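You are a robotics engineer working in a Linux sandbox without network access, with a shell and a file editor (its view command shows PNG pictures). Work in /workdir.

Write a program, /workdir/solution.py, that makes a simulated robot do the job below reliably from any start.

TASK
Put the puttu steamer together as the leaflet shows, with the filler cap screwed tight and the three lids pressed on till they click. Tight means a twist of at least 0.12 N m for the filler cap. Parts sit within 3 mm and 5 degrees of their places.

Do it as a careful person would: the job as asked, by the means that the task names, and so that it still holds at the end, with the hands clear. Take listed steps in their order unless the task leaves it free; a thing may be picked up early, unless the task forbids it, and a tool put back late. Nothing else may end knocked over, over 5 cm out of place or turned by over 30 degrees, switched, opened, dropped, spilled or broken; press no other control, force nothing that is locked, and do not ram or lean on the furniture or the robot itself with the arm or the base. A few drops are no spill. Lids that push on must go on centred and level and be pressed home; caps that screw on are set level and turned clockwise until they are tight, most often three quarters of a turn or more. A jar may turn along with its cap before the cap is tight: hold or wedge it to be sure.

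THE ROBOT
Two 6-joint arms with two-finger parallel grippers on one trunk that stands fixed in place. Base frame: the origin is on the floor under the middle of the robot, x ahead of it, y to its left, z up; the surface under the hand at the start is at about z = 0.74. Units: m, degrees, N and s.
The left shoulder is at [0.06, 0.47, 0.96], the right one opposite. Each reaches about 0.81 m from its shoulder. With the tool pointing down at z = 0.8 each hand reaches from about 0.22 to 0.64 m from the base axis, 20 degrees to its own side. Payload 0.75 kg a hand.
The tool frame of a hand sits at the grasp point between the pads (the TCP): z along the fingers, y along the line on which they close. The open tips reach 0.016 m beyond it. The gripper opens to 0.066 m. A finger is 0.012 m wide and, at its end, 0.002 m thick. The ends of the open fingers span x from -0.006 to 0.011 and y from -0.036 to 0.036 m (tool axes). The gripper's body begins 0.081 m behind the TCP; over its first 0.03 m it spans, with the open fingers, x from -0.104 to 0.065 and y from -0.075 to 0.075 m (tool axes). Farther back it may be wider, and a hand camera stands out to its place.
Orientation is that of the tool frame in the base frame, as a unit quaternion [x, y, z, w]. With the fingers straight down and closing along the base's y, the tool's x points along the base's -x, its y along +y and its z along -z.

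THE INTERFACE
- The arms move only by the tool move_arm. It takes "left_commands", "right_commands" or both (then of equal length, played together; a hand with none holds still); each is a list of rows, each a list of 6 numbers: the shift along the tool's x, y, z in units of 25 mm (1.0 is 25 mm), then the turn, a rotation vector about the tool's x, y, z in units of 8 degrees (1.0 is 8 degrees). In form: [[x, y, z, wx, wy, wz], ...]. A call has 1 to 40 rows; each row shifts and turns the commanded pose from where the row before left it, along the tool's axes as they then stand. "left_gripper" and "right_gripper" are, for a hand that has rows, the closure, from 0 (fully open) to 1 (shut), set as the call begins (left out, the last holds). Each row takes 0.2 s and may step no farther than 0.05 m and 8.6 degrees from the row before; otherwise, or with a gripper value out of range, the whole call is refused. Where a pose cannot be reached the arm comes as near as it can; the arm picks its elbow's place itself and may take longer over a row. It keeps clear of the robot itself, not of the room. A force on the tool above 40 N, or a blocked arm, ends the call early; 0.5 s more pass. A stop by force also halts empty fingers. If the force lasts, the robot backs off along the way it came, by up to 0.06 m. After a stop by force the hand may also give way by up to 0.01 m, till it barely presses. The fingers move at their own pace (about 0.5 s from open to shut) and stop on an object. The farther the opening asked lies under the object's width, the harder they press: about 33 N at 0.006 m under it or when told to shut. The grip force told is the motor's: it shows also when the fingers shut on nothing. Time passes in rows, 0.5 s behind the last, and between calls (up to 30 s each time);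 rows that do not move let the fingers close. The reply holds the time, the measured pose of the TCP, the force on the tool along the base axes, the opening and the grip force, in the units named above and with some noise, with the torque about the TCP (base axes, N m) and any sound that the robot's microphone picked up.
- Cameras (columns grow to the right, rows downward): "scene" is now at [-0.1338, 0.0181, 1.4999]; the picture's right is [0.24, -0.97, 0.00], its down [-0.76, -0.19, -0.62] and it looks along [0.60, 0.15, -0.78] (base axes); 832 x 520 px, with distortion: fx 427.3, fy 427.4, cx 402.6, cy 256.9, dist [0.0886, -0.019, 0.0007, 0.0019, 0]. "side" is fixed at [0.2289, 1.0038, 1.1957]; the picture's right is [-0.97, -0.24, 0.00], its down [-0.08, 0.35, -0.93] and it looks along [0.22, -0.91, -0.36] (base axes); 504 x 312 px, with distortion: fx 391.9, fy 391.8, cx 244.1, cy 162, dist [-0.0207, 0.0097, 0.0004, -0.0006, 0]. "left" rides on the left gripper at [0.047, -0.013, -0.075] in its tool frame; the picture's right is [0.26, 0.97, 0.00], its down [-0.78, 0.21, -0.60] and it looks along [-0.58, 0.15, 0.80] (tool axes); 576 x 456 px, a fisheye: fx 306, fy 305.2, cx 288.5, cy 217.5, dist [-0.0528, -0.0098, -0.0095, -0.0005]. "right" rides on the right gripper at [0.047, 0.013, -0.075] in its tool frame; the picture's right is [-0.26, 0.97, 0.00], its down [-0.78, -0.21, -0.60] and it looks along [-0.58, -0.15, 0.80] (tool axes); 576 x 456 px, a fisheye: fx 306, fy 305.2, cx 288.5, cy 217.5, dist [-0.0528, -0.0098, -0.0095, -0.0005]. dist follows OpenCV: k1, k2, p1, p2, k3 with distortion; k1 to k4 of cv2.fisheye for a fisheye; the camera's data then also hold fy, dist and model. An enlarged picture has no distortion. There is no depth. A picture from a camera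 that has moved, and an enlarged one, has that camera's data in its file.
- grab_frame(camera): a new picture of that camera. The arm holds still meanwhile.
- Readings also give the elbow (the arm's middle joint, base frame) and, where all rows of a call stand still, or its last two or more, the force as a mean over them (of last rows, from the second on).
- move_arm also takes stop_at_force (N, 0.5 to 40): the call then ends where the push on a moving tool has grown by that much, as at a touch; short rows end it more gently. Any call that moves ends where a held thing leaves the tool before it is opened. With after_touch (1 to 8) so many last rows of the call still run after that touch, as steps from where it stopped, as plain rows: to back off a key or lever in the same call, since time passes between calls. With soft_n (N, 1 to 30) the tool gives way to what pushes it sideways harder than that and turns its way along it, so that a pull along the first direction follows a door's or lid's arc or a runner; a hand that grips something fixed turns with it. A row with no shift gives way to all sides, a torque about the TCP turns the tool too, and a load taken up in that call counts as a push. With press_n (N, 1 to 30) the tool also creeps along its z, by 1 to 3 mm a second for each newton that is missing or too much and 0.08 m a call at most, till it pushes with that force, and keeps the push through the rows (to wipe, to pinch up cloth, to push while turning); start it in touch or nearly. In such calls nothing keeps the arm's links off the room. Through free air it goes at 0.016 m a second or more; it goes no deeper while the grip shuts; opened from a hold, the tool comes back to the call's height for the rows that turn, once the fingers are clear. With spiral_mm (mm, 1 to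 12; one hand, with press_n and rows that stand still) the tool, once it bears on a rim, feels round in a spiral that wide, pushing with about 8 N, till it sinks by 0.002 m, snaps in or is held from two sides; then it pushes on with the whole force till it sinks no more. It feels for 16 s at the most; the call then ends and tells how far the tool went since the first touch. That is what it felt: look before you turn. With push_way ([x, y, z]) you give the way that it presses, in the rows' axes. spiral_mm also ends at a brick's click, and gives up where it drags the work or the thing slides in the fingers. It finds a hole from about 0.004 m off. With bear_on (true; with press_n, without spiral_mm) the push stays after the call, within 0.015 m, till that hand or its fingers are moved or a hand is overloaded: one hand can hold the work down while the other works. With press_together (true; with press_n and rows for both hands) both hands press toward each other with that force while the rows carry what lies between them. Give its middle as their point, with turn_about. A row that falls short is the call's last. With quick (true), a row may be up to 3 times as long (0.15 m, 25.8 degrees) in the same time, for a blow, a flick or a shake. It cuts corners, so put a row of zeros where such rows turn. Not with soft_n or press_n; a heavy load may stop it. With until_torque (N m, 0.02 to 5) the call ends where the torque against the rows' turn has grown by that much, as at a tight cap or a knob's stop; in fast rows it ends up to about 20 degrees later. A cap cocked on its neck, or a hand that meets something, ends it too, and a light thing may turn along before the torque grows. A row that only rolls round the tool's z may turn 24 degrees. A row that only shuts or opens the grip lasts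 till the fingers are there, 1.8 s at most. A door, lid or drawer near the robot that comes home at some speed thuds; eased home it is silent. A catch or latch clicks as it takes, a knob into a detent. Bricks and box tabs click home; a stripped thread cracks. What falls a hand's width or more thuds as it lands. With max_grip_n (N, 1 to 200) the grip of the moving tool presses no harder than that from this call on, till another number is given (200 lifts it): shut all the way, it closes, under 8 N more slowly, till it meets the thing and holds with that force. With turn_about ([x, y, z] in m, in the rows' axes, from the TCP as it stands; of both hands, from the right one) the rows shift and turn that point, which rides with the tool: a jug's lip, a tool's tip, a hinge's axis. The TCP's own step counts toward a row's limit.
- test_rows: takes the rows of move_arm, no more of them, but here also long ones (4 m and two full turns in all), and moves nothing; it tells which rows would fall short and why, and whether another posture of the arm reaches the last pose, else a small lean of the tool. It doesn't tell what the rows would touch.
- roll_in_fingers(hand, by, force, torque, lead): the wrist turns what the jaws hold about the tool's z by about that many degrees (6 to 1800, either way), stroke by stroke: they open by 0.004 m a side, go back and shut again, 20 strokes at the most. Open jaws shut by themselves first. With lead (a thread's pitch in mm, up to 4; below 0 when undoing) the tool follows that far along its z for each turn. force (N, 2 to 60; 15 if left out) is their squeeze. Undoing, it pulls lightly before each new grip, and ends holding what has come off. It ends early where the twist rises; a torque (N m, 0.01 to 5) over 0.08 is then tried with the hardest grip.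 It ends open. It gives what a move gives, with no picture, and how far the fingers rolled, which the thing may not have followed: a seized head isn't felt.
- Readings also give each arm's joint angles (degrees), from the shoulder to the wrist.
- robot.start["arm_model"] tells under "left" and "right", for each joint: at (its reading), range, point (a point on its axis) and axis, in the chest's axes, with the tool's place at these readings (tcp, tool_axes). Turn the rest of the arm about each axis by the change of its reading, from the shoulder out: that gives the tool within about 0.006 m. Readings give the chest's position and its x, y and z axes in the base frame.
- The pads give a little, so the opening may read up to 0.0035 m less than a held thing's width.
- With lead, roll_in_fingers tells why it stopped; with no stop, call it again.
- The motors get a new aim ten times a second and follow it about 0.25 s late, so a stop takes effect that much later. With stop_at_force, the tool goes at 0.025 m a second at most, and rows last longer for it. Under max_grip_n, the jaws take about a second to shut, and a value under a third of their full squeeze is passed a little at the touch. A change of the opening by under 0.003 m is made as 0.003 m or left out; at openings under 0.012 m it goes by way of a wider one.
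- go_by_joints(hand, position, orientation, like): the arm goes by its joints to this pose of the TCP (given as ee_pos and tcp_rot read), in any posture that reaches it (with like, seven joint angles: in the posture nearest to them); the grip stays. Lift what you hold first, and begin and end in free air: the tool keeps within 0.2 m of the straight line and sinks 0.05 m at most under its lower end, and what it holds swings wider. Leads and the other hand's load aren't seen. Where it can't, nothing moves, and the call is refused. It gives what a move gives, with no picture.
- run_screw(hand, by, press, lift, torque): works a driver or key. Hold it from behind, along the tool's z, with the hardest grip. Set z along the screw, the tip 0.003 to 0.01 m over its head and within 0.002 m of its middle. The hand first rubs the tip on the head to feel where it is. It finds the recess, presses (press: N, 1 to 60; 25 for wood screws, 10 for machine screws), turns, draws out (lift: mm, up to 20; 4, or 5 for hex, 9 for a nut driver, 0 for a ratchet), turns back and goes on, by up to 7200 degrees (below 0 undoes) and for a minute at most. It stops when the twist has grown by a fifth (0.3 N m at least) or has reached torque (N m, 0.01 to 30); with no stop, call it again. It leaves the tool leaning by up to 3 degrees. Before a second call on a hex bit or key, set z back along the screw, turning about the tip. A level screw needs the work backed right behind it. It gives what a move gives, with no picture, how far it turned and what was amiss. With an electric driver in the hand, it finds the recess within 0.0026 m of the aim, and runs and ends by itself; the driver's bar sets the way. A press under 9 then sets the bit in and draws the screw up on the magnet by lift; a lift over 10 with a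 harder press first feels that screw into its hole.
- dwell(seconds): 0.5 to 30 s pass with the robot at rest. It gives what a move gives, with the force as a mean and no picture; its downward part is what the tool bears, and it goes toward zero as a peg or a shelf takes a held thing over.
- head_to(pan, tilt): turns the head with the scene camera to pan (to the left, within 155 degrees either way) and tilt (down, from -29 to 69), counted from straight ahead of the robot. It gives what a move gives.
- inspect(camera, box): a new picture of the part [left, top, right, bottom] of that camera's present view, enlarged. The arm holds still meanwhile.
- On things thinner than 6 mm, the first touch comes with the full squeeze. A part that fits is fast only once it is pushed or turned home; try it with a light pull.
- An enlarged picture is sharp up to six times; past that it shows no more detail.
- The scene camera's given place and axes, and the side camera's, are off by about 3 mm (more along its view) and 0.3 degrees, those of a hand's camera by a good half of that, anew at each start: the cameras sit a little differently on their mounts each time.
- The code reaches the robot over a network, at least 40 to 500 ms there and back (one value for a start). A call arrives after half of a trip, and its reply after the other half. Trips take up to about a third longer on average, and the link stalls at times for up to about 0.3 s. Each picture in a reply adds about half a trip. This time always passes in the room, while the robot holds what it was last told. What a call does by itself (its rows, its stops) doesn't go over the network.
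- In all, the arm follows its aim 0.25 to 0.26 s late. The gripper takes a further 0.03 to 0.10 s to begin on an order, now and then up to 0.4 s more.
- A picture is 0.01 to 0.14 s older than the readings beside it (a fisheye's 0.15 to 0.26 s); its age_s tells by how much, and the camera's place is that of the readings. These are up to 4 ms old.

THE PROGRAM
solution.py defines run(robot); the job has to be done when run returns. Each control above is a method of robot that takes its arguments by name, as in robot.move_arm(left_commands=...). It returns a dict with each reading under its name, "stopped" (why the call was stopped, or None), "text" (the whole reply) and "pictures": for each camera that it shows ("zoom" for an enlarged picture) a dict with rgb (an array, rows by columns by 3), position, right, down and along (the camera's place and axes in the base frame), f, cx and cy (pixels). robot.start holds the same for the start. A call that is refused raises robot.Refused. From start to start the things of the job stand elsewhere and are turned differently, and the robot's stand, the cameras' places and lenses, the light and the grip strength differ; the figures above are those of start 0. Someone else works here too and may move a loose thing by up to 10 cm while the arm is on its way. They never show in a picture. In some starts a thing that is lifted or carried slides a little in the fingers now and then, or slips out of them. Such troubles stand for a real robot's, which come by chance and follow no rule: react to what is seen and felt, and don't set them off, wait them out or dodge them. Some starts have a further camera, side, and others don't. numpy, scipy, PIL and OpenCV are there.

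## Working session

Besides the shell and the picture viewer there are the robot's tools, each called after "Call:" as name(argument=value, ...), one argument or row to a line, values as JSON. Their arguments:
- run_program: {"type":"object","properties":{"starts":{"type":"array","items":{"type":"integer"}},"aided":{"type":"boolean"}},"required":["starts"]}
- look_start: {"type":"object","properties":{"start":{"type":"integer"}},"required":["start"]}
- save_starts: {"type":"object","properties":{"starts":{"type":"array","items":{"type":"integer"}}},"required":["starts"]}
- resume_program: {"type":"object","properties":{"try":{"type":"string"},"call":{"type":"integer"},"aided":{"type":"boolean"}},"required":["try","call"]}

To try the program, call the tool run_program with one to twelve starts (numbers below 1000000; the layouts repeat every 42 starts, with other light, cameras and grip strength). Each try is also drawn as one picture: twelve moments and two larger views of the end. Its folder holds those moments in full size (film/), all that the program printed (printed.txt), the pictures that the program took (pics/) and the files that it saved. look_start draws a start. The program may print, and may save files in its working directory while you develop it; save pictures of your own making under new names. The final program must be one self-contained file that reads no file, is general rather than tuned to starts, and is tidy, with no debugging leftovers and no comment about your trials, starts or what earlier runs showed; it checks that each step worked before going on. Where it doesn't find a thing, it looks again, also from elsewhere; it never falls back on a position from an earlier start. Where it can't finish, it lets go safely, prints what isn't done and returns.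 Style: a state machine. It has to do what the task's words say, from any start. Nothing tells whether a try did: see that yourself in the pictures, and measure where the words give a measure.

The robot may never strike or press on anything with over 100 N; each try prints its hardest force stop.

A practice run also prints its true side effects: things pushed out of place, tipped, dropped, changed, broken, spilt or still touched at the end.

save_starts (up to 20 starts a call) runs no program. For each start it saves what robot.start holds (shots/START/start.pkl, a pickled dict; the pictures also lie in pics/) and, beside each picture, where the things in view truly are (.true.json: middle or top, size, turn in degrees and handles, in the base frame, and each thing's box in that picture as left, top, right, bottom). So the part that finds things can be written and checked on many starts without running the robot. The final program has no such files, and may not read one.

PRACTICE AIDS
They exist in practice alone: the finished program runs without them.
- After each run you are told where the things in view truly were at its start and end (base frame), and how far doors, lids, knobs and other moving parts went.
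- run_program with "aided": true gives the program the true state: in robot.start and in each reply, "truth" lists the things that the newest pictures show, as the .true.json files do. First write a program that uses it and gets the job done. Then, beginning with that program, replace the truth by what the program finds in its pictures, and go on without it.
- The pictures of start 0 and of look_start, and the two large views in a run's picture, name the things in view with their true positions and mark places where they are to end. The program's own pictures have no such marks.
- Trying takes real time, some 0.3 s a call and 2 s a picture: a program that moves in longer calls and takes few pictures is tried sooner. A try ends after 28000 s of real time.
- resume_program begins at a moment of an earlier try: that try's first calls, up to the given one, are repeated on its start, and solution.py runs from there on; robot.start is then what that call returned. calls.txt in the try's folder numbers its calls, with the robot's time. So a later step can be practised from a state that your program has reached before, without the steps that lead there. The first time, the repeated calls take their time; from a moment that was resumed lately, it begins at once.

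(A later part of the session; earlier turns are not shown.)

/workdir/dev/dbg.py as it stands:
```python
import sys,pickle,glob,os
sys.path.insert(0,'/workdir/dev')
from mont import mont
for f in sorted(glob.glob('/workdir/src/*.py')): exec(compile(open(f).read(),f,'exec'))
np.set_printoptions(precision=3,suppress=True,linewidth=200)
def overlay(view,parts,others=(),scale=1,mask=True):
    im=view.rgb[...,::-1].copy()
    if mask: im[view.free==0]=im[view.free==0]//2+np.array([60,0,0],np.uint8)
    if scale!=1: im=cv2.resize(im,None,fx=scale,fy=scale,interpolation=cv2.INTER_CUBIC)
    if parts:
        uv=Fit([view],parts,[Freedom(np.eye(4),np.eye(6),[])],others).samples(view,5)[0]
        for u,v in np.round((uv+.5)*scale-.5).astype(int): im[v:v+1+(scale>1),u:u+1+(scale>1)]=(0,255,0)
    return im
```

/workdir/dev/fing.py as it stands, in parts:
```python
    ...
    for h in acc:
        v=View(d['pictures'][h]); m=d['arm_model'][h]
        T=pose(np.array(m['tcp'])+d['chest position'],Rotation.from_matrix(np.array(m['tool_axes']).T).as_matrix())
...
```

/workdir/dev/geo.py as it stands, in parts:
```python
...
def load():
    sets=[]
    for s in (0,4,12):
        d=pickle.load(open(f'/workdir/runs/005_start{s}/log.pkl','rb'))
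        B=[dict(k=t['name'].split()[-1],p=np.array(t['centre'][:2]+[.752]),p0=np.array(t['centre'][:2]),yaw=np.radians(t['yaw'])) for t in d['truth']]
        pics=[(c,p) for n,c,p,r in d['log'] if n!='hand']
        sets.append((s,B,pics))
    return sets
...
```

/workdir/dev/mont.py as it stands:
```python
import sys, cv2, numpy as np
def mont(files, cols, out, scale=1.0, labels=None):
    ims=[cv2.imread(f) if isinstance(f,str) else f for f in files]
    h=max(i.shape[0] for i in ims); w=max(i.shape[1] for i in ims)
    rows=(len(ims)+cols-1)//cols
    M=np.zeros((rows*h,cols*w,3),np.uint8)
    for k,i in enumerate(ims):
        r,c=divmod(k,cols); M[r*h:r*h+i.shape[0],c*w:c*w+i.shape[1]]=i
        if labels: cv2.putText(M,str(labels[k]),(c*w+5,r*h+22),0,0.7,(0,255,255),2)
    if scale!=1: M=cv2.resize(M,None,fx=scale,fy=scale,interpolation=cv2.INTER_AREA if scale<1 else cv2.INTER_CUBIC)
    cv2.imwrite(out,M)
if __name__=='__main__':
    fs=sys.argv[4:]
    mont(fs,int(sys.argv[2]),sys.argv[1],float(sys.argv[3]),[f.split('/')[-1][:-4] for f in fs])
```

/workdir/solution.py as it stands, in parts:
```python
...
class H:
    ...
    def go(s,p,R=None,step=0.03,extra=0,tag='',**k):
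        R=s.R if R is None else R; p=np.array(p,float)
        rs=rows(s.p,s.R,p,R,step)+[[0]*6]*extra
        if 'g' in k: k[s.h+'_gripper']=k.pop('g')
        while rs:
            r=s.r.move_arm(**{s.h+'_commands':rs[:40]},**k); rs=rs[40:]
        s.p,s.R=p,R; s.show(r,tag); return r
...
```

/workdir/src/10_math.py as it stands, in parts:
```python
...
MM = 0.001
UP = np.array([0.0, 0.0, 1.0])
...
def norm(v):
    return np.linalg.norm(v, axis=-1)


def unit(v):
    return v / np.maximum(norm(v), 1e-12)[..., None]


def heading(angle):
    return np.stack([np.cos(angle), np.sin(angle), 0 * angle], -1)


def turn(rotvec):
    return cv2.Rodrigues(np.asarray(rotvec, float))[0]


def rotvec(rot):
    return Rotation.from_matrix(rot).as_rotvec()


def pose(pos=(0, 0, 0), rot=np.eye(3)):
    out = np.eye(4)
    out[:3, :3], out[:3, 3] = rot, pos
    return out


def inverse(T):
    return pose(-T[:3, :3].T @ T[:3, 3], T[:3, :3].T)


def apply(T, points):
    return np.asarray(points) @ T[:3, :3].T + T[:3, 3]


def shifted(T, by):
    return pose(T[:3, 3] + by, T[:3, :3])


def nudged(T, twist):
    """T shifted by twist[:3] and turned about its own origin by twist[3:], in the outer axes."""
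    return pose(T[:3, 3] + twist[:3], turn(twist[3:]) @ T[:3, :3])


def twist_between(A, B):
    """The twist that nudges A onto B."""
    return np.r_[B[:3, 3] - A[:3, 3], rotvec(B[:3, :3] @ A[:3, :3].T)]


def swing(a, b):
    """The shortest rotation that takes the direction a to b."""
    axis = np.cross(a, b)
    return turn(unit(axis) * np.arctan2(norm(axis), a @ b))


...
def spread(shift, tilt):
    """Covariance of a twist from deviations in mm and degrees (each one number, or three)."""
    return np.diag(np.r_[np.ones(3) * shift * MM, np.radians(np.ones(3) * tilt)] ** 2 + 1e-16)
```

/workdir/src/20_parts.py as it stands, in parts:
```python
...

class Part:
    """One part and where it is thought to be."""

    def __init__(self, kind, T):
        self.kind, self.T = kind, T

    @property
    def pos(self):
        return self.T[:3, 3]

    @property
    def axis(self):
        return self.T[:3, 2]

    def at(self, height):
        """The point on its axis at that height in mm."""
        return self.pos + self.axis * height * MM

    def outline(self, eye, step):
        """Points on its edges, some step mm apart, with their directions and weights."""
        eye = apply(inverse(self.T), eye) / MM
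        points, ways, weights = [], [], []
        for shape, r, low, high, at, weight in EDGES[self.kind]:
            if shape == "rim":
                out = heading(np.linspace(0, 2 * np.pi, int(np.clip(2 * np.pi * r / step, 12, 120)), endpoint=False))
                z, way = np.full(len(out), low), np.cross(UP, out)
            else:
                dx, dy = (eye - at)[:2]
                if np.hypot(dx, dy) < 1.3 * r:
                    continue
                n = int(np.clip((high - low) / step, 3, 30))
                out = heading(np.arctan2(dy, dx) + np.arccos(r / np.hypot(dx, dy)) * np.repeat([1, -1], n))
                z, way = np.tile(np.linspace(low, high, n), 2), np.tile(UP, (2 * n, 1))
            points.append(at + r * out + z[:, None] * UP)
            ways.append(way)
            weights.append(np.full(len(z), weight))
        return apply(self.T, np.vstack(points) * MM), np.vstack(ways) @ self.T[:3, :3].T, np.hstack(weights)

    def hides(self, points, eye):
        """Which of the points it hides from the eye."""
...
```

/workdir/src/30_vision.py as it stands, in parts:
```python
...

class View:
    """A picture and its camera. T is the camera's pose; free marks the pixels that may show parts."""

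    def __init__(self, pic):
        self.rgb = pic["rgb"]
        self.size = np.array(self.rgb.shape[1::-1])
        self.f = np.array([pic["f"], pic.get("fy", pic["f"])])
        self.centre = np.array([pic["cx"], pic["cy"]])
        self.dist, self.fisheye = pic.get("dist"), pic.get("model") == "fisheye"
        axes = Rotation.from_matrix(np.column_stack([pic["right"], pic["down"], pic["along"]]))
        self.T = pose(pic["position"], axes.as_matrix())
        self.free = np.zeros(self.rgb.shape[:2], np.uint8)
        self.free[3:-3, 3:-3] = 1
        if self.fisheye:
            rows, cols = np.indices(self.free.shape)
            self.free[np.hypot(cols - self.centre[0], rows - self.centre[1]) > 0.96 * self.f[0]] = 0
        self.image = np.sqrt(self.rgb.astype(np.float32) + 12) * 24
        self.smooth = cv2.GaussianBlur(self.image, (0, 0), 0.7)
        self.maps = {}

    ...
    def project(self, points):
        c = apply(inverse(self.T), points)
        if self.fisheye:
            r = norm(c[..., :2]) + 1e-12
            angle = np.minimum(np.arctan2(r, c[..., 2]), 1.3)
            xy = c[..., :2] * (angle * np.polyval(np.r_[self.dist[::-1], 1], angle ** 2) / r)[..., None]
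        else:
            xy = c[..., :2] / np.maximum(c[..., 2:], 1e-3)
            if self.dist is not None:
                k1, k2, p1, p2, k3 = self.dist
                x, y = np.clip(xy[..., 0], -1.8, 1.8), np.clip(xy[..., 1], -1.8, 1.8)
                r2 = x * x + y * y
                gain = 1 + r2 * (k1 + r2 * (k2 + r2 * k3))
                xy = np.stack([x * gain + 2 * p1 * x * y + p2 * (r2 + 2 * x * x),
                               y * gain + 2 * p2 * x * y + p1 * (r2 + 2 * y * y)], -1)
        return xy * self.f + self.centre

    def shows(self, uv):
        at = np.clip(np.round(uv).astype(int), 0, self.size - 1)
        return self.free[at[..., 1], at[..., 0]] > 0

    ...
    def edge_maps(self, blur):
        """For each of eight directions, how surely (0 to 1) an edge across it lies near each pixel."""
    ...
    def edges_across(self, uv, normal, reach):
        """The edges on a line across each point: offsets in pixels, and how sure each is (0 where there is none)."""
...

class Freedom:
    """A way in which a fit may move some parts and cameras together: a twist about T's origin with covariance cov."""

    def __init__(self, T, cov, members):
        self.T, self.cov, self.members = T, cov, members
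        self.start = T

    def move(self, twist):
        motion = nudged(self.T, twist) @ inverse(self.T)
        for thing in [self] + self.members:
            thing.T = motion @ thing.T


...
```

View /workdir/tmp/m.png

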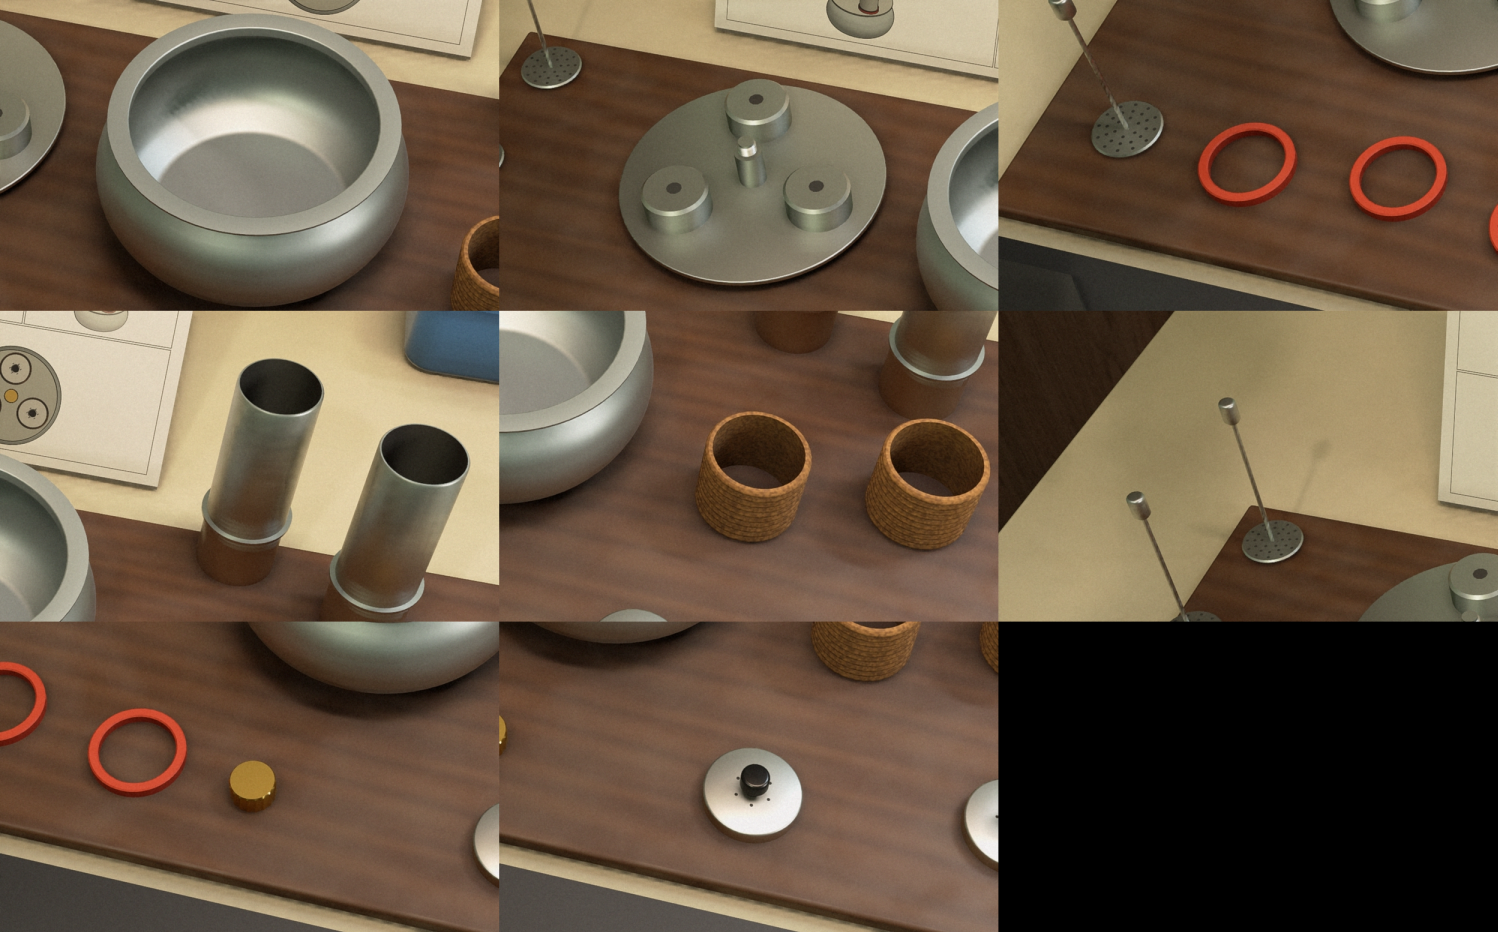

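View /workdir/tmp/m2.png

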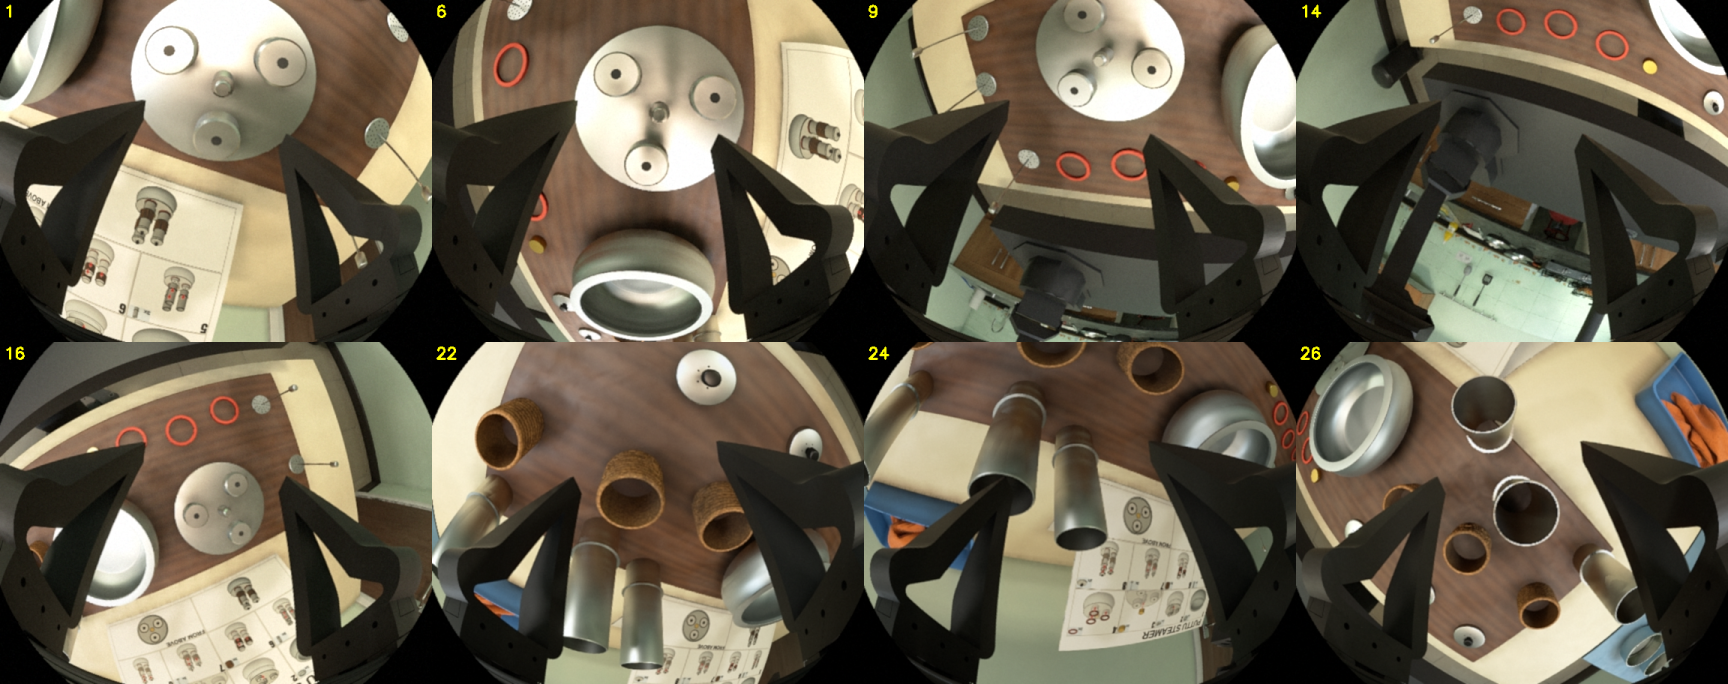

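```bash
cd /workdir; cat > dev/k1.py <<'E'
exec(open('/workdir/dev/dbg.py').read())
from scipy.optimize import least_squares
np.set_printoptions(precision=5)
D={'left':[], 'right':[]}
for s in (0,4,12):
    d=pickle.load(open(f'runs/005_start{s}/log.pkl','rb'))
    for n,h,pic,r in d['log']:
        if n=='hand': D[h].append((pic,r))
print({k:v for k,v in D['left'][3][0].items() if k!='rgb'})
print(D['left'][3][1]['text'])
Z=[l for l in d['log'] if l[1]=='scene'][0][2]; print({k:v for k,v in Z.items() if k!='rgb'})
print({k:v for k,v in d['start']['pictures']['scene'].items() if k!='rgb'})
def Rz(a): return turn([0,0,a])
def Ry(a): return turn([0,a,0])
for h,sg in (('left',-1),('right',1)):
    def res(x):
        o=[]
        for pic,r in D[h]:
            j=np.radians(r[h+'_joint angles']); a=sg*j[0]; R=Rz(a)@Ry(j[1]+j[3])@Rz(sg*j[4])@Ry(j[5])@Rz(sg*j[6])
            e=x[:3]+x[3]*(Rz(a)@Ry(j[1]+x[6]))[:,2]; p=e+x[4]*(Rz(a)@Ry(j[1]+j[3]))[:,2]+x[5]*R[:,2]
            o+=list(p-r[h+'_ee_pos'])+list(.2*rotvec(R@Rotation.from_quat(r[h+'_tcp_rot']).as_matrix().T))+list(e-r[h+'_elbow'])
        return np.array(o)
    f=least_squares(res,[.06,-sg*.47,.96,.3059,.3,.1997,.197]); print(h,f.x,f.fun.reshape(-1,9).std(0)*1000)
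    M=[inverse(pose(r[h+'_ee_pos'],Rotation.from_quat(r[h+'_tcp_rot']).as_matrix()))@View(pic).T for pic,r in D[h]]
    print(np.median(M,0)[:3],np.std(M,0)[:3],rotvec(np.median(M,0)[:3,:3]))
E
python3 dev/k1.py; cat runs/004_start0/printed.txt | cut -c1-230 | sed -n 1,30p
```

```text
{'position': array([0.5079, 0.3736, 0.9552]), 'right': array([ 0.5726, -0.8199,  0.0061]), 'down': array([-0.6552, -0.4532,  0.6044]), 'along': array([-0.4927, -0.3501, -0.7966]), 'f': 306.0, 'cx': 288.5, 'cy': 217.5, 'fy': 305.2, 'dist': array([-0.0528, -0.0098, -0.0095, -0.0005]), 'model': 'fisheye', 'age_s': 0.172}
t: 29.8
left_ee_pos: [0.4675, 0.3439, 0.8816]
left_tcp_rot: [0.985, 0.174, -0.003, 0.006]
left_contact_force: [1.1, 0.0, 2.0]
left_ft_torque: [0.03, -0.02, -0.03]
left_finger_gap: 0.066
left_grasp_force: 0.1
left_joint angles: [16.9, 20.4, 0.0, 97.2, 0.8, 62.3, -143.4]
left_elbow: [0.2138, 0.4232, 1.2199]
right_ee_pos: [0.2499, -0.4491, 1.0985]
right_tcp_rot: [0.0, 1.0, 0.003, -0.002]
right_contact_force: [1.0, 1.3, 0.8]
right_ft_torque: [0.03, -0.02, -0.03]
right_finger_gap: 0.066
right_grasp_force: 0.1
right_joint angles: [5.9, -31.1, 0.0, 111.5, 0.4, 99.9, 5.9]
right_elbow: [-0.0431, -0.4812, 1.2479]
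left joints allow a turn about the tool's z of: [30.0, -310.0]
chest position: [0.0001, 0.0001, 0.96]
chest axes: [[1.0, 0.0, 0.0], [0.0, 1.0, 0.0], [0.0, 0.0, 1.0]]
head pan, tilt: [13.9, 51.7]
{'position': array([-0.1443,  0.0145,  1.4873]), 'right': array([ 0.2259, -0.9742,  0.    ]), 'down': array([-0.86  , -0.1994, -0.4698]), 'along': array([ 0.4576,  0.1061, -0.8828]), 'f': 1907.8, 'cx': 449.3, 'cy': 784.3, 'age_s': 0.024}
{'position': array([-0.1443,  0.0145,  1.4873]), 'right': array([ 0.2259, -0.9742,  0.    ]), 'down': array([-0.86  , -0.1994, -0.4698]), 'along': array([ 0.4576,  0.1061, -0.8828]), 'f': 319.2, 'cx': 402.6, 'cy': 256.9, 'fy': 319.2, 'dist': array([ 0.0886, -0.019 ,  0.0007,  0.0019,  0.    ]), 'model': 'radial', 'age_s': 0.033}
left [0.06009 0.46992 0.9602  0.3056  0.29999 0.19975 0.19599] [0.22288 0.25161 0.24832 0.19394 0.25746 0.24839 0.32815 0.30831 0.29648]
[[ 0.25608 -0.77546 -0.57738  0.0472 ]
 [ 0.96666  0.2057   0.15231 -0.01257]
 [ 0.00054 -0.59706  0.8022  -0.07429]] [[0.00179 0.00154 0.00192 0.0005 ]
 [0.00047 0.00169 0.00177 0.00045]
 [0.00157 0.00199 0.00148 0.00029]] [-0.54378 -0.4193   1.26399]
right [ 0.05992 -0.47004  0.96005  0.30584  0.29989  0.19984  0.1966 ] [0.27297 0.29759 0.32893 0.2292  0.21746 0.25786 0.24084 0.26848 0.3297 ]
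[[-0.25611 -0.77556 -0.57694  0.04708]
 [ 0.96664 -0.20565 -0.15182  0.01317]
 [-0.00102 -0.59691  0.80231 -0.07464]] [[0.00138 0.00131 0.0015  0.00066]
 [0.00036 0.00158 0.00203 0.0008 ]
 [0.00215 0.0016  0.00119 0.00034]] [-0.4492  -0.58182  1.75938]
/workdir/runs/004_start0 ['.link', 'solution.py', 'printed.txt', 'pics'] True
go t 1.8 cmd [0.45 0.2  1.  ] err mm [-0.8  1.7  0.2] deg [-0.29  0.21  0.56] F [-7.5, 5.2, -3.0] q [34.5, 23.3, 0.0, 69.1, 0.3, 87.8, 0.0] gap 0.066 
zero t 2.9 cmd [0.45 0.2  1.  ] err mm [-0.5  1.5  0.4] deg [-0.29  0.21  0.56] F [-7.0, 4.4, -2.9] q [34.5, 23.3, 0.0, 68.9, 0.3, 87.8, 0.0] gap 0.066 
zero t 4.0 cmd [0.45 0.2  1.  ] err mm [-0.4  1.4  0.6] deg [-0.29  0.21  0.56] F [-6.8, 5.4, -2.7] q [34.5, 23.3, 0.0, 68.9, 0.3, 87.8, 0.0] gap 0.066 
zero t 5.1 cmd [0.45 0.2  1.  ] err mm [-0.3  1.3  0.6] deg [-0.29  0.21  0.56] F [-6.9, 4.8, -3.1] q [34.5, 23.3, 0.0, 68.9, 0.3, 87.8, 0.0] gap 0.066 
zero t 6.2 cmd [0.45 0.2  1.  ] err mm [-0.3  1.2  0.7] deg [-0.29  0.21  0.56] F [-6.1, 4.7, -1.7] q [34.5, 23.4, 0.0, 68.8, 0.3, 87.8, 0.0] gap 0.066 
dwell5 t 12.1 cmd [0.45 0.2  1.  ] err mm [0.  0.7 1. ] deg [-0.33  0.1   0.56] F [-4.3, 2.8, -0.8] q [34.5, 23.4, 0.0, 68.7, 0.3, 87.9, 0.0] gap 0.066 
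dwell10 t 23.0 cmd [0.45 0.2  1.  ] err mm [0.2 0.4 0.8] deg [-0.29  0.21  0.45] F [-1.7, 2.4, -0.4] q [34.5, 23.5, 0.0, 68.5, 0.4, 87.9, 0.0] gap 0.066 
[0.001, 0, 0] t 24.1 cmd [0.451 0.2   1.   ] err mm [-0.8  0.3  0.8] deg [-0.29  0.21  0.45] F [-4.6, 2.9, -1.9] q [34.5, 23.5, 0.0, 68.5, 0.4, 88.0, 0.0] gap 0.066 
[0.001, 0, 0] t 25.2 cmd [0.452 0.2   1.   ] err mm [-1.7  0.3  0.5] deg [-0.29  0.21  0.45] F [-6.9, 4.3, -3.1] q [34.5, 23.6, 0.0, 68.5, 0.4, 88.0, -0.1] gap 0.066 
[0.001, 0, 0] t 26.4 cmd [0.453 0.2   1.   ] err mm [-2.1  0.  -0.3] deg [-0.29  0.21  0.45] F [-8.0, 5.2, -3.9] q [34.5, 23.8, 0.0, 68.2, 0.4, 88.0, -0.2] gap 0.066 
[0.001, 0, 0] t 27.5 cmd [0.454 0.2   1.   ] err mm [-1.3 -0.4  0.6] deg [-0.29  0.21  0.31] F [-8.0, 5.8, -2.9] q [34.4, 24.1, 0.0, 67.6, 0.4, 88.3, -0.3] gap 0.066 
[0.001, 0, 0] t 28.6 cmd [0.455 0.2   1.   ] err mm [-1.9 -0.1  0.7] deg [-0.29  0.21  0.31] F [-6.9, 5.2, -2.9] q [34.4, 24.1, 0.0, 67.6, 0.4, 88.3, -0.4] gap 0.066 
[0.001, 0, 0] t 29.7 cmd [0.456 0.2   1.   ] err mm [-1.7  0.6  0.7] deg [-0.29  0.21  0.31] F [-8.3, 4.7, -3.4] q [34.2, 24.3, 0.0, 67.4, 0.4, 88.4, -0.5] gap 0.066 
[0.001, 0, 0] t 30.8 cmd [0.457 0.2   1.   ] err mm [-1.7  0.   0.5] deg [-0.29  0.21  0.45] F [-7.4, 4.8, -3.6] q [34.2, 24.6, 0.0, 66.9, 0.4, 88.6, -0.5] gap 0.066 
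[0.001, 0, 0] t 31.9 cmd [0.458 0.2   1.   ] err mm [-2.1 -0.5  0.7] deg [-0.29  0.21  0.45] F [-8.3, 5.6, -3.5] q [34.2, 24.8, 0.0, 66.6, 0.4, 88.7, -0.5] gap 0.066 
[-0.001, 0, 0] t 33.0 cmd [0.457 0.2   1.   ] err mm [-0.7 -0.2  0.7] deg [-0.29  0.21  0.31] F [-3.8, 3.5, -1.1] q [34.1, 24.8, 0.0, 66.5, 0.4, 88.7, -0.6] gap 0.066 
[-0.001, 0, 0] t 34.1 cmd [0.456 0.2   1.   ] err mm [ 0.4 -0.2  0.7] deg [-0.29  0.21  0.31] F [-0.3, 0.9, 1.0] q [34.1, 24.8, 0.0, 66.5, 0.4, 88.7, -0.6] gap 0.066 
[-0.001, 0, 0] t 35.3 cmd [0.455 0.2   1.   ] err mm [ 1.4 -0.2  0.5] deg [-0.29  0.21  0.31] F [0.8, -2.3, 2.3] q [34.1, 24.8, 0.0, 66.5, 0.4, 88.7, -0.6] gap 0.066 
[-0.001, 0, 0] t 36.4 cmd [0.454 0.2   1.   ] err mm [ 2.2 -0.1 -0.3] deg [-0.26  0.32  0.31] F [5.2, -2.8, 2.8] q [34.1, 24.8, 0.0, 66.7, 0.4, 88.6, -0.6] gap 0.066 
[-0.001, 0, 0] t 37.5 cmd [0.453 0.2   1.   ] err mm [ 2.3  0.1 -1.9] deg [-0.08  0.51  0.31] F [5.4, -3.6, 3.6] q [34.1, 24.8, 0.0, 67.0, 0.4, 88.5, -0.6] gap 0.066 
[-0.001, 0, 0] t 38.6 cmd [0.452 0.2   1.   ] err mm [ 2.7  0.4 -2.8] deg [-0.08  0.51  0.31] F [6.8, -4.2, 2.7] q [34.2, 24.8, 0.0, 67.2, 0.4, 88.5, -0.6] gap 0.066 
[-0.001, 0, 0] t 39.7 cmd [0.451 0.2   1.   ] err mm [ 2.   0.  -5.5] deg [0.17 0.91 0.31] F [8.7, -5.4, 2.8] q [34.3, 24.8, 0.0, 67.7, 0.4, 88.3, -0.4] gap 0.066 
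[-0.001, 0, 0] t 40.8 cmd [0.45 0.2  1.  ] err mm [ 2.4  0.2 -7. ] deg [0.17 0.91 0.31] F [9.0, -5.7, 2.0] q [34.3, 24.8, 0.0, 68.0, 0.4, 88.2, -0.4] gap 0.066 
[0, 0.001, 0] t 41.9 cmd [0.45  0.201 1.   ] err mm [ 1.7 -0.4 -7.7] deg [0.34 1.09 0.31] F [9.7, -7.1, 1.7] q [34.3, 24.7, 0.0, 68.2, 0.4, 88.1, -0.4] gap 0.066 
[0, 0.001, 0] t 43.0 cmd [0.45  0.202 1.   ] err mm [ 1.5 -1.3 -8.2] deg [0.34 1.09 0.31] F [9.8, -6.0, 1.9] q [34.3, 24.7, 0.0, 68.4, 0.4, 88.0, -0.4] gap 0.066 
[0, 0.001, 0] t 44.1 cmd [0.45  0.203 1.   ] err mm [ 1.1 -2.  -7.9] deg [0.34 1.09 0.31] F [10.0, -8.1, 2.7] q [34.3, 24.5, 0.0, 68.6, 0.4, 88.0, -0.4] gap 0.066 
[0, 0.001, 0] t 45.2 cmd [0.45  0.204 1.   ] err mm [ 0.8 -2.6 -8.5] deg [0.34 1.09 0.31] F [8.8, -7.1, 1.0] q [34.3, 24.5, 0.0, 68.8, 0.4, 87.8, -0.4] gap 0.066 
[0, 0.001, 0] t 46.3 cmd [0.45  0.205 1.   ] err mm [ 0.6 -2.4 -8. ] deg [0.34 1.09 0.31] F [10.2, -7.5, 1.4] q [34.2, 24.3, 0.0, 69.1, 0.4, 87.8, -0.5] gap 0.066 
[0, 0.001, 0] t 47.5 cmd [0.45  0.206 1.   ] err mm [ 0.5 -2.1 -7.6] deg [0.2  1.02 0.31] F [10.1, -6.6, 2.2] q [34.1, 24.1, 0.0, 69.3, 0.4, 87.8, -0.7] gap 0.066 
```

```bash
cd /workdir; cp -r src src_old; python3 - <<'E'
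import re
s=open('src/10_math.py').read()
s=s.replace('''def pose(pos=(0, 0, 0), rot=np.eye(3)):
    out = np.eye(4)
    out[:3, :3], out[:3, 3] = rot, pos
    return out
''','''def spin(axis, angle):
    """Rotations about the x, y or z axis (0, 1 or 2)."""
    i, j = (axis + 1) % 3, (axis + 2) % 3
    out = np.zeros(np.shape(angle) + (3, 3))
    out[..., axis, axis] = 1
    out[..., i, i] = out[..., j, j] = np.cos(angle)
    out[..., j, i] = np.sin(angle)
    out[..., i, j] = -np.sin(angle)
    return out


def pose(pos=(0, 0, 0), rot=np.eye(3)):
    out = np.zeros(np.broadcast_shapes(np.shape(pos)[:-1], np.shape(rot)[:-2]) + (4, 4))
    out[..., :3, :3], out[..., :3, 3], out[..., 3, 3] = rot, pos, 1
    return out
''')
s=s.replace('''    return np.asarray(points) @ T[:3, :3].T + T[:3, 3]


def shifted(T, by):
    return pose(T[:3, 3] + by, T[:3, :3])


def nudged(T, twist):
    """T shifted by twist[:3] and turned about its own origin by twist[3:], in the outer axes."""
    return pose(T[:3, 3] + twist[:3], turn(twist[3:]) @ T[:3, :3])


def twist_between(A, B):
    """The twist that nudges A onto B."""
''','''    return np.asarray(points) @ T[:3, :3].T + T[:3, 3]


def shifted(T, by):
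    return pose(T[..., :3, 3] + by, T[..., :3, :3])


def twist_between(A, B):
    """The shift and the turn, in the outer axes, that take A onto B."""
''')
s=s.replace('''def swing(a, b):''','''def carried(twists, lever):
    """Twists (in columns), told about a point that lies by lever from where they were told."""
    return np.vstack([twists[:3] + np.cross(twists[3:], lever, axis=0), twists[3:]])


def swing(a, b):''')
s+='''# ---------------------------------------------------------------- where things are, and how unsure that is

class Belief:
    """Corrections to the places of all things, with one covariance over all of them."""

    def __init__(self):
        self.x, self.cov = np.zeros(0), np.zeros((0, 0))

    def slot(self, size):
        self.x, self.cov = np.pad(self.x, (0, size)), np.pad(self.cov, (0, size))
        return slice(len(self.x) - size, len(self.x))


class Frame:
    """A thing that rides on its parent (None: on the floor), at a place that pictures may correct."""

    def __init__(self, belief):
        self.belief, self.slot = belief, belief.slot(6)
        self.parent, self.local = None, None

    def put(self, parent, T, cov):
        """It is now at T, give or take cov (in its own axes) against the parent."""
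        self.parent, self.local = parent, inverse(parent.T) @ T if parent else T
        self.belief.x[self.slot] = self.belief.cov[self.slot] = self.belief.cov[:, self.slot] = 0
        self.loosen(cov)

    def loosen(self, cov):
        self.belief.cov[self.slot, self.slot] += cov

    @property
    def T(self):
        error = self.belief.x[self.slot]
        local = self.local @ pose(error[:3], turn(error[3:]))
        return self.parent.T @ local if self.parent else local

    @property
    def pos(self):
        return self.T[:3, 3]

    @property
    def axis(self):
        return self.T[:3, 2]

    def slope(self):
        """How it moves with each number of the belief (6 rows)."""
        if self.parent:
            out = carried(self.parent.slope(), self.pos - self.parent.pos)
            rot = self.parent.T[:3, :3] @ self.local[:3, :3]
        else:
            out, rot = np.zeros((6, len(self.belief.x))), self.local[:3, :3]
        out[:, self.slot] += np.kron(np.eye(2), rot)
        return out

    def slope_against(self, other):
        return self.slope() - carried(other.slope(), self.pos - other.pos)


'''
open('src/10_math.py','w').write(s)
s=open('src/20_parts.py').read()
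a=s.index('class Part:'); b=s.index('    def at(self')
s=s[:a]+'''class Part(Frame):
    """One part of the steamer."""

    def __init__(self, belief, kind):
        super().__init__(belief)
        self.kind = kind

'''+s[b:]
s=s.replace('''        return self.pos + self.axis * height * MM''','''        return apply(self.T, UP * height * MM)''')
s=s.replace('''        eye = apply(inverse(self.T), eye) / MM
        points''','''        T = self.T
        eye = apply(inverse(T), eye) / MM
        points''').replace("return apply(self.T, np.vstack(points) * MM), np.vstack(ways) @ self.T[:3, :3].T","return apply(T, np.vstack(points) * MM), np.vstack(ways) @ T[:3, :3].T")
open('src/20_parts.py','w').write(s)
s=open('src/30_vision.py').read()
s=s.replace('''    """A picture and its camera. T is the camera's pose; free marks the pixels that may show parts."""

    def __init__(self, pic):
        self.rgb = pic["rgb"]''','''    """A picture and the frame of its camera. free marks the pixels that may show parts."""

    def __init__(self, pic, camera):
        self.rgb, self.camera = pic["rgb"], camera''')
s=s.replace('''        axes = Rotation.from_matrix(np.column_stack([pic["right"], pic["down"], pic["along"]]))
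        self.T = pose(pic["position"], axes.as_matrix())
''','')
s=s.replace('''    @property
    def eye(self):
        return self.T[:3, 3]

''','').replace("c = apply(inverse(self.T), points)","c = apply(inverse(self.camera.T), points)")
s=s.replace('''class View:''','''def camera_pose(pic):
    axes = Rotation.from_matrix(np.column_stack([pic["right"], pic["down"], pic["along"]]))
    return pose(pic["position"], axes.as_matrix())


class View:''')
s=s[:s.index('class Freedom')]+'''class Trace:
    """The edge points of a part that a view should show, some pixels apart, and how they move with the part."""

    def __init__(self, view, part, points, ways, weights):
        self.view, self.part, self.weights = view, part, weights
        self.uv = view.project(points)
        slope = np.stack(view.project(points + 1e-5 * np.eye(3)[:, None]) - self.uv, -1) / 1e-5
        self.normal = unit((slope @ ways[..., None])[..., 0])[:, ::-1] * (1, -1)
        self.motion = np.concatenate([slope, np.cross((points - part.pos)[:, None], slope)], -1)

    def moves(self, twists):
        return (self.motion.reshape(-1, 6).astype(np.float32) @ twists.astype(np.float32)).reshape(len(self.uv), 2, -1)

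    def scores(self, twists, blur):
        """How much of it lies on edges after each of the twists (in columns)."""
        moves = self.moves(twists)
        cols, rows = (np.clip(moves[:, k] + self.uv[:, k, None] + 0.5, 0, self.view.size[k] - 1).astype(int) for k in (0, 1))
        way = np.round(np.arctan2(self.normal[:, 1], self.normal[:, 0]) * 8 / np.pi).astype(int) % 8
        return self.weights @ self.view.edge_maps(blur)[way[:, None], rows, cols]


def traces(view, parts, others, pixels):
    """The traces of the parts in a view, without what they and the others hide."""
    eye, found = view.camera.pos, []
    for index, part in enumerate(parts):
        points, ways, weights = part.outline(eye, pixels * norm(part.at(20) - eye) / view.f[0] / MM)
        found.append((points, ways, weights, np.full(len(points), index)))
    columns = [np.concatenate(column) for column in zip(*found)]
    keep = view.shows(view.project(columns[0]))
    for part in list(parts) + list(others):
        keep[keep] = ~part.hides(columns[0][keep], eye)
    chosen = [keep & (columns[3] == index) for index in range(len(parts))]
    return [Trace(view, part, *(column[mine] for column in columns[:3]))
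            for part, mine in zip(parts, chosen) if mine.sum() >= 4]


class Fit:
    """Corrects the belief till the edges of the parts lie on those in the views. The others only hide things."""

    def __init__(self, views, parts, others=()):
        self.views, self.parts, self.others = views, parts, others
        self.belief = parts[0].belief
        self.start = self.belief.x.copy()
        self.root = np.linalg.cholesky(self.belief.cov + 1e-14 * np.eye(len(self.start)))
        self.u, self.cov = np.zeros(len(self.start)), np.eye(len(self.start))
        self.hits = []

    def traces(self, pixels):
        """Each trace with the twist of its part against its camera per standard deviation."""
        return [(trace, trace.part.slope_against(view.camera) @ self.root)
                for view in self.views for trace in traces(view, self.parts, self.others, pixels)]

    def move(self, step):
        self.u = self.u + step
        self.belief.x[:] = self.start + self.root @ self.u

    def search(self, rounds=7, draws=2000):
        """Find the edges roughly, anywhere within the belief's uncertainty."""
        random, lines = np.random.default_rng(0), self.traces(9)
        if not lines:
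            return self
        sway = sum(slope.T @ np.einsum("pia,pib->ab", trace.motion, trace.motion) @ slope / len(trace.uv)
                   for trace, slope in lines)
        size, ways = np.linalg.eigh(sway)
        ways = ways[:, size > 1.5][:, -14:]
        cov = 1.5 * np.eye(ways.shape[1])
        for _ in range(rounds if ways.size else 0):
            tries = np.linalg.cholesky(cov) @ random.standard_normal((len(cov), draws))
            tries[:, 0] = 0
            score, widest = -0.5 * ((tries + (self.u @ ways)[:, None]) ** 2).sum(0), 0
            for trace, slope in lines:
                twists = slope @ ways @ tries
                swept = np.median(trace.moves(twists[:, :50]).std(2))
                score += trace.scores(twists, int(np.clip(swept / 3.5, 1, 5)))
                widest = max(widest, swept)
            best = tries[:, np.argsort(-score)[:30]]
            self.move(ways @ best[:, 0])
            cov = 0.02 * (best - best[:, :1]) @ (best - best[:, :1]).T + 0.1 * cov
            if widest < 1.5:
                break
            lines = self.traces(9)
        return self

    def refine(self, widths=(3.0, 1.8, 1.2, 1.0)):
        """Lay the edges exactly."""
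        for width in widths:
            lines = [(trace, slope, (trace.normal[..., None] * trace.motion).sum(1))
                     + trace.view.edges_across(trace.uv, trace.normal, np.ceil(3 * width))
                     for trace, slope in self.traces(4)]
            step = np.zeros(len(self.u))
            for _ in range(4):
                matrix, pull, self.hits = np.eye(len(step)), -self.u, []
                for trace, slope, across, offset, sure in lines:
                    miss = offset - (across @ (slope @ step))[:, None]
                    merit = sure * np.exp(-0.5 * (miss / width) ** 2)
                    pick = np.arange(len(merit)), merit.argmax(1)
                    weighted = across.T * trace.weights * merit[pick] / (3 * width ** 2)
                    matrix += slope.T @ (weighted @ across) @ slope
                    pull = pull + slope.T @ (weighted @ offset[pick])
                    self.hits.append((trace, (sure * (abs(miss) < 1.2)).max(1) > 0.2))
                step = np.linalg.solve(matrix, pull)
            self.cov = np.linalg.inv(matrix)
            self.move(step)
        return self

    def match(self, part=None, view=None):
        """The share of the edges in sight that were found, and how many points are in sight."""
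        mine = [(trace.weights, hit) for trace, hit in self.hits if part in (None, trace.part) and view in (None, trace.view)]
        if not mine:
            return 0.0, 0
        weights, hit = (np.concatenate(column) for column in zip(*mine))
        return weights @ hit / weights.sum(), len(hit)

    def accept(self):
        cov = self.root @ self.cov @ self.root.T
        self.belief.cov[:] = (cov + cov.T) / 2

    def undo(self):
        self.belief.x[:] = self.start


'''
open('src/30_vision.py','w').write(s)
E
cat > src/40_arm.py <<'E'
# ---------------------------------------------------------------- the arms

UPPER_ARM, FOREARM, HAND = 0.3058, 0.3, 0.1998
JOINT_RANGE = np.radians([[-175, 175], [-92.7, 81.3], [-9.3, 166.7], [-175, 175], [-105, 126], [-175, 175]])
OPEN = 0.066
CAMERA_ON_LEFT_HAND = pose((0.0471, -0.0128, -0.0745), spin(2, np.radians(-14.83)) @ spin(1, np.radians(-36.65)) @ spin(2, np.pi / 2))
STIFFNESS = np.array([43.0, 265.0, 227.0, 10.0, 37.0, 10.4])


class Arm:
    """One arm. Its angles q are those that the motors read; T is where the tool truly is thought to be."""

    def __init__(self, robot, belief, name):
        self.robot, self.belief, self.name = robot, belief, name
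        self.side = 1 if name == "left" else -1
        self.shoulder = np.array(robot.start["arm_model"][name]["point"][1]) + robot.start["chest position"]
        self.slot = belief.slot(13)
        belief.cov[self.slot, self.slot] = np.diag(np.r_[np.radians([2.5] * 6 + [0.1, 0.1, 0.5, 0.5]), [0.5 * MM] * 3] ** 2)
        self.read(robot.start)
        self.aim = self.q.copy()
        self.middle = np.radians([0.0, -0.45, 0.1, 0.0, 0.0, 0.0])
        self.friction = np.radians([0.17, 0.8, 0.5, 0.35, 0.35, 0.4])
        mirror = np.diag([1, self.side, 1, 1]) @ CAMERA_ON_LEFT_HAND @ np.diag([self.side, 1, 1, 1])
        self.camera = Frame(belief)
        self.camera.put(self, self.T @ mirror, spread(2.0, 0.25))

    # -- geometry

    def chain(self, q):
        """For true angles: each joint's place and axis, and the tool's pose."""
        place, rot, places, axes = self.shoulder + 0 * q[..., :3], np.eye(3), [], []
        for k, (axis, length) in enumerate(zip((2, 1, 1, 2, 1, 2), (0, UPPER_ARM, FOREARM, 0, 0, HAND))):
            rot = rot @ spin(axis, q[..., k])
            places.append(place)
            axes.append(rot[..., axis])
            place = place + length * rot[..., 2]
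        return np.stack(places, -2), np.stack(axes, -2), pose(place, rot)

    def angles(self, T):
        """The true angles for tool poses, with the elbow up; NaN where the arm is too short."""
        wrist = T[..., :3, 3] - HAND * T[..., :3, 2] - self.shoulder
        way, span = np.arctan2(wrist[..., 1], wrist[..., 0]), norm(wrist)
        cosine = (span ** 2 - UPPER_ARM ** 2 - FOREARM ** 2) / (2 * UPPER_ARM * FOREARM)
        elbow = np.arccos(np.where(abs(cosine) < 1, cosine, np.nan))
        lean = np.arccos(wrist[..., 2] / span) - np.arctan2(FOREARM * np.sin(elbow), UPPER_ARM + FOREARM * np.cos(elbow))
        rest = np.swapaxes(spin(2, way) @ spin(1, lean + elbow), -1, -2) @ T[..., :3, :3]
        return np.stack([way, lean, elbow, np.arctan2(rest[..., 1, 2], rest[..., 0, 2]),
                         np.arccos(np.clip(rest[..., 2, 2], -1, 1)), np.arctan2(rest[..., 2, 1], -rest[..., 2, 0])], -1)

    def jacobian(self, q):
        places, axes, T = self.chain(q)
        return np.hstack([np.cross(axes, T[:3, 3] - places), axes]).T

    def weight_torques(self, q):
        places, axes, T = self.chain(q)
        masses = ((places[..., 2, :], 0.9, 1), (places[..., 3, :], 1.0, 2), (T[..., :3, 3] - 0.12 * T[..., :3, 2], 0.9, 4))
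        return sum((np.cross(at[..., None, :] - places, -9.8 * mass * UP) * axes).sum(-1) * (np.arange(6) <= last)
                   for at, mass, last in masses)

    def play(self, q):
        """By how much the true angles differ from those that are read."""
        error = self.belief.x[self.slot]
        return error[:6] + self.weight_torques(q) * np.r_[0, error[6:10], 0]

    def tool(self, q):
        return shifted(self.chain(q + self.play(q))[2], self.belief.x[self.slot][10:])

    def solve(self, T):
        """The readings at which the tool truly is at T."""
        true = self.angles(shifted(T, -self.belief.x[self.slot][10:]))
        return true - self.play(true - self.play(true))

    @property
    def T(self):
        key = self.q.tobytes() + self.belief.x[self.slot].tobytes()
        if key != self.known[0]:
            self.known = key, self.tool(self.q)
        return self.known[1]

    @property
    def pos(self):
        return self.T[:3, 3]

    def slope(self):
        jacobian, out = self.jacobian(self.q + self.play(self.q)), np.zeros((6, len(self.belief.x)))
        out[:, self.slot] = np.hstack([jacobian, (jacobian * self.weight_torques(self.q))[:, 1:5], np.eye(6, 3)])
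        return out

    # -- motion

    def read(self, reply):
        mine = {key[len(self.name) + 1:]: value for key, value in reply.items() if key.startswith(self.name + "_")}
        self.q = self.angles(pose(mine["ee_pos"], Rotation.from_quat(mine["tcp_rot"]).as_matrix()))
        self.gap, self.force, self.torque = mine["finger_gap"], np.array(mine["contact_force"]), np.array(mine["ft_torque"])
        self.known = None, None

    def send(self, aims, **options):
        """Give the motors these angles, one set a row."""
        for first in range(0, len(aims), 40):
            poses = self.chain(np.vstack([self.aim, aims[first:first + 40]]))[2]
            steps = [inverse(before) @ after for before, after in zip(poses, poses[1:])]
            rows = [np.r_[step[:3, 3] / 0.025, np.degrees(rotvec(step[:3, :3])) / 8].tolist() for step in steps]
            reply = self.robot.move_arm(**{self.name + "_commands": rows}, **options)
            self.aim = np.array(aims[first:first + 40][-1])
            self.read(reply)
        return reply

    def follow(self, path, speed=0.15, **options):
        """Go through these readings, leading each joint by its friction; end with no joint strained."""
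        path = np.vstack([self.q, path])
        fine = np.vstack([np.linspace(a, b, 12)[:-1] for a, b in zip(path, path[1:])] + [path[-1]])
        poses = self.chain(fine)[2]
        turned = np.arccos(np.clip(((poses[1:, :3, :3] * poses[:-1, :3, :3]).sum((1, 2)) - 1) / 2, -1, 1))
        rows = np.maximum(norm(np.diff(poses[:, :3, 3], axis=0)) / (0.2 * speed), turned / min(speed, 0.11))
        clock = np.r_[0, np.cumsum(rows + 1e-9)]
        times = np.linspace(0, clock[-1], int(np.ceil(clock[-1])) + 1)
        path = np.column_stack([np.interp(times, clock, joint) for joint in fine.T])
        way = np.sign(np.diff(path, axis=0)) * (np.ptp(path, axis=0) > np.radians(0.025))
        aims = path + self.middle + np.vstack([way[0], way]) * self.friction
        self.last = dict(goal=path[-1], way=way[-1], lead=aims[-1] - path[-1], begin=self.q, n=len(way))
        return self.send(np.vstack([aims, aims[-1], aims[-1], aims[-1], aims[-1], path[-1] + self.middle]), **options)


E
cat > dev/build.py <<'E'
import sys,glob
src=''.join(open(f).read() for f in sorted(glob.glob('/workdir/src/*.py'))).rstrip()+'\n'
for f in sys.argv[1:]: src+='\n\n'+open(f).read()
open('/workdir/solution.py','w').write(src)
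compile(src,'s','exec'); print(len(src.splitlines()),'lines')
E
cat > dev/e3.py <<'E'
import pickle
def down(az,pitch,roll=0): return spin(2,np.radians(az))@spin(1,np.radians(180-pitch))@spin(2,np.radians(roll))
def run(robot):
    B=Belief(); L=Arm(robot,B,'left'); R=Arm(robot,B,'right'); LOG=[]
    def go(A,q,tag,**k):
        r=A.follow(np.atleast_2d(q),**k); LOG.append(dict(A.last,arm=A.name,tag=tag,q=A.q,aim=A.aim,r={k:v for k,v in r.items() if k not in('pictures','truth')}))
    go(L,L.solve(pose((.28,.62,1.08),down(30,0))),'park'); go(R,R.solve(pose((.24,-.55,1.08),down(-20,0))),'park')
    hp=np.array(robot.start['pictures']['scene']['position']); d=np.array([.46,.12,.76])-hp
    r=robot.head_to(pan=float(np.degrees(np.arctan2(d[1],d[0]))),tilt=float(np.degrees(np.arctan2(-d[2],np.hypot(*d[:2])))))
    print(list(r['pictures']),r['head pan, tilt'])
    robot.dwell(seconds=.5)
    sc=robot.grab_frame(camera='scene')['pictures']['scene']
    cam=Frame(B); cam.put(None,camera_pose(sc),spread(3,.3)); V=View(sc,cam); Z=[]
    for x in (.32,.60):
        for y in (-.26,.12,.50):
            P=np.array([[x+a,y+b,z] for a in(-.18,.18) for b in(-.24,.24) for z in (.74,.91)]); uv=V.project(P)
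            box=np.r_[np.clip(uv.min(0),0,V.size),np.clip(uv.max(0),0,V.size)].astype(int).tolist()
            Z.append((x,y,box,robot.inspect(camera='scene',box=box)['pictures']['zoom']))
    out=dict(scene=sc,zooms=Z,start=robot.start,log=LOG)
    if MOVES:
        rng=np.random.default_rng(int(robot.start['left_ee_pos'][0]*1e4))
        for A in (L,R):
            for k in range(10 if A is L else 3):
                while 1:
                    az=rng.uniform(-50,0)*A.side; rr=rng.uniform(.35,.68); p=rng.choice([0,20,35,50]); roll=rng.choice([0,160]) 
                    T=pose(A.shoulder*[1,1,0]+rr*heading(np.radians(az))+UP*rng.uniform(.99,1.12),down(az,p,roll))
                    q=A.solve(T); q2=A.solve(shifted(T,UP*.03))
                    if np.isfinite(q+q2).all() and q2[2]>.35 and q[4]>.3 and T[0,3]<.6: break
                go(A,q,'big'); go(A,q,'fix')
                for j in range(3):
                    T2=shifted(T,rng.normal(size=3)*[.002,.002,.002]); go(A,A.solve(T2),'small')
                go(A,A.solve(shifted(T,np.linspace(.003,.025,8)[:,None]*UP)),'up',speed=.03)
                go(A,A.solve(shifted(T,np.linspace(.022,0,8)[:,None]*UP)),'down',speed=.02)
                if k%2:
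                    pic=robot.grab_frame(camera=A.name)['pictures'][A.name]; LOG[-1]['cam']=camera_pose(pic)
                    r=robot.dwell(seconds=2); A.read(r); LOG[-1]['later']=A.q
            go(A,A.solve(pose((.28,.6*A.side,1.08),down(20*A.side,0))),'park')
    pickle.dump(out,open('log.pkl','wb'))
MOVES=True
E
python3 dev/build.py dev/e3.py; python3 -c "
exec(open('/workdir/dev/dbg.py').read())
print(CAMERA_ON_LEFT_HAND)"
```

```text
622 lines
[[ 0.256 -0.776 -0.577  0.047]
 [ 0.967  0.205  0.153 -0.013]
 [ 0.    -0.597  0.802 -0.074]
 [ 0.     0.     0.     1.   ]]
```

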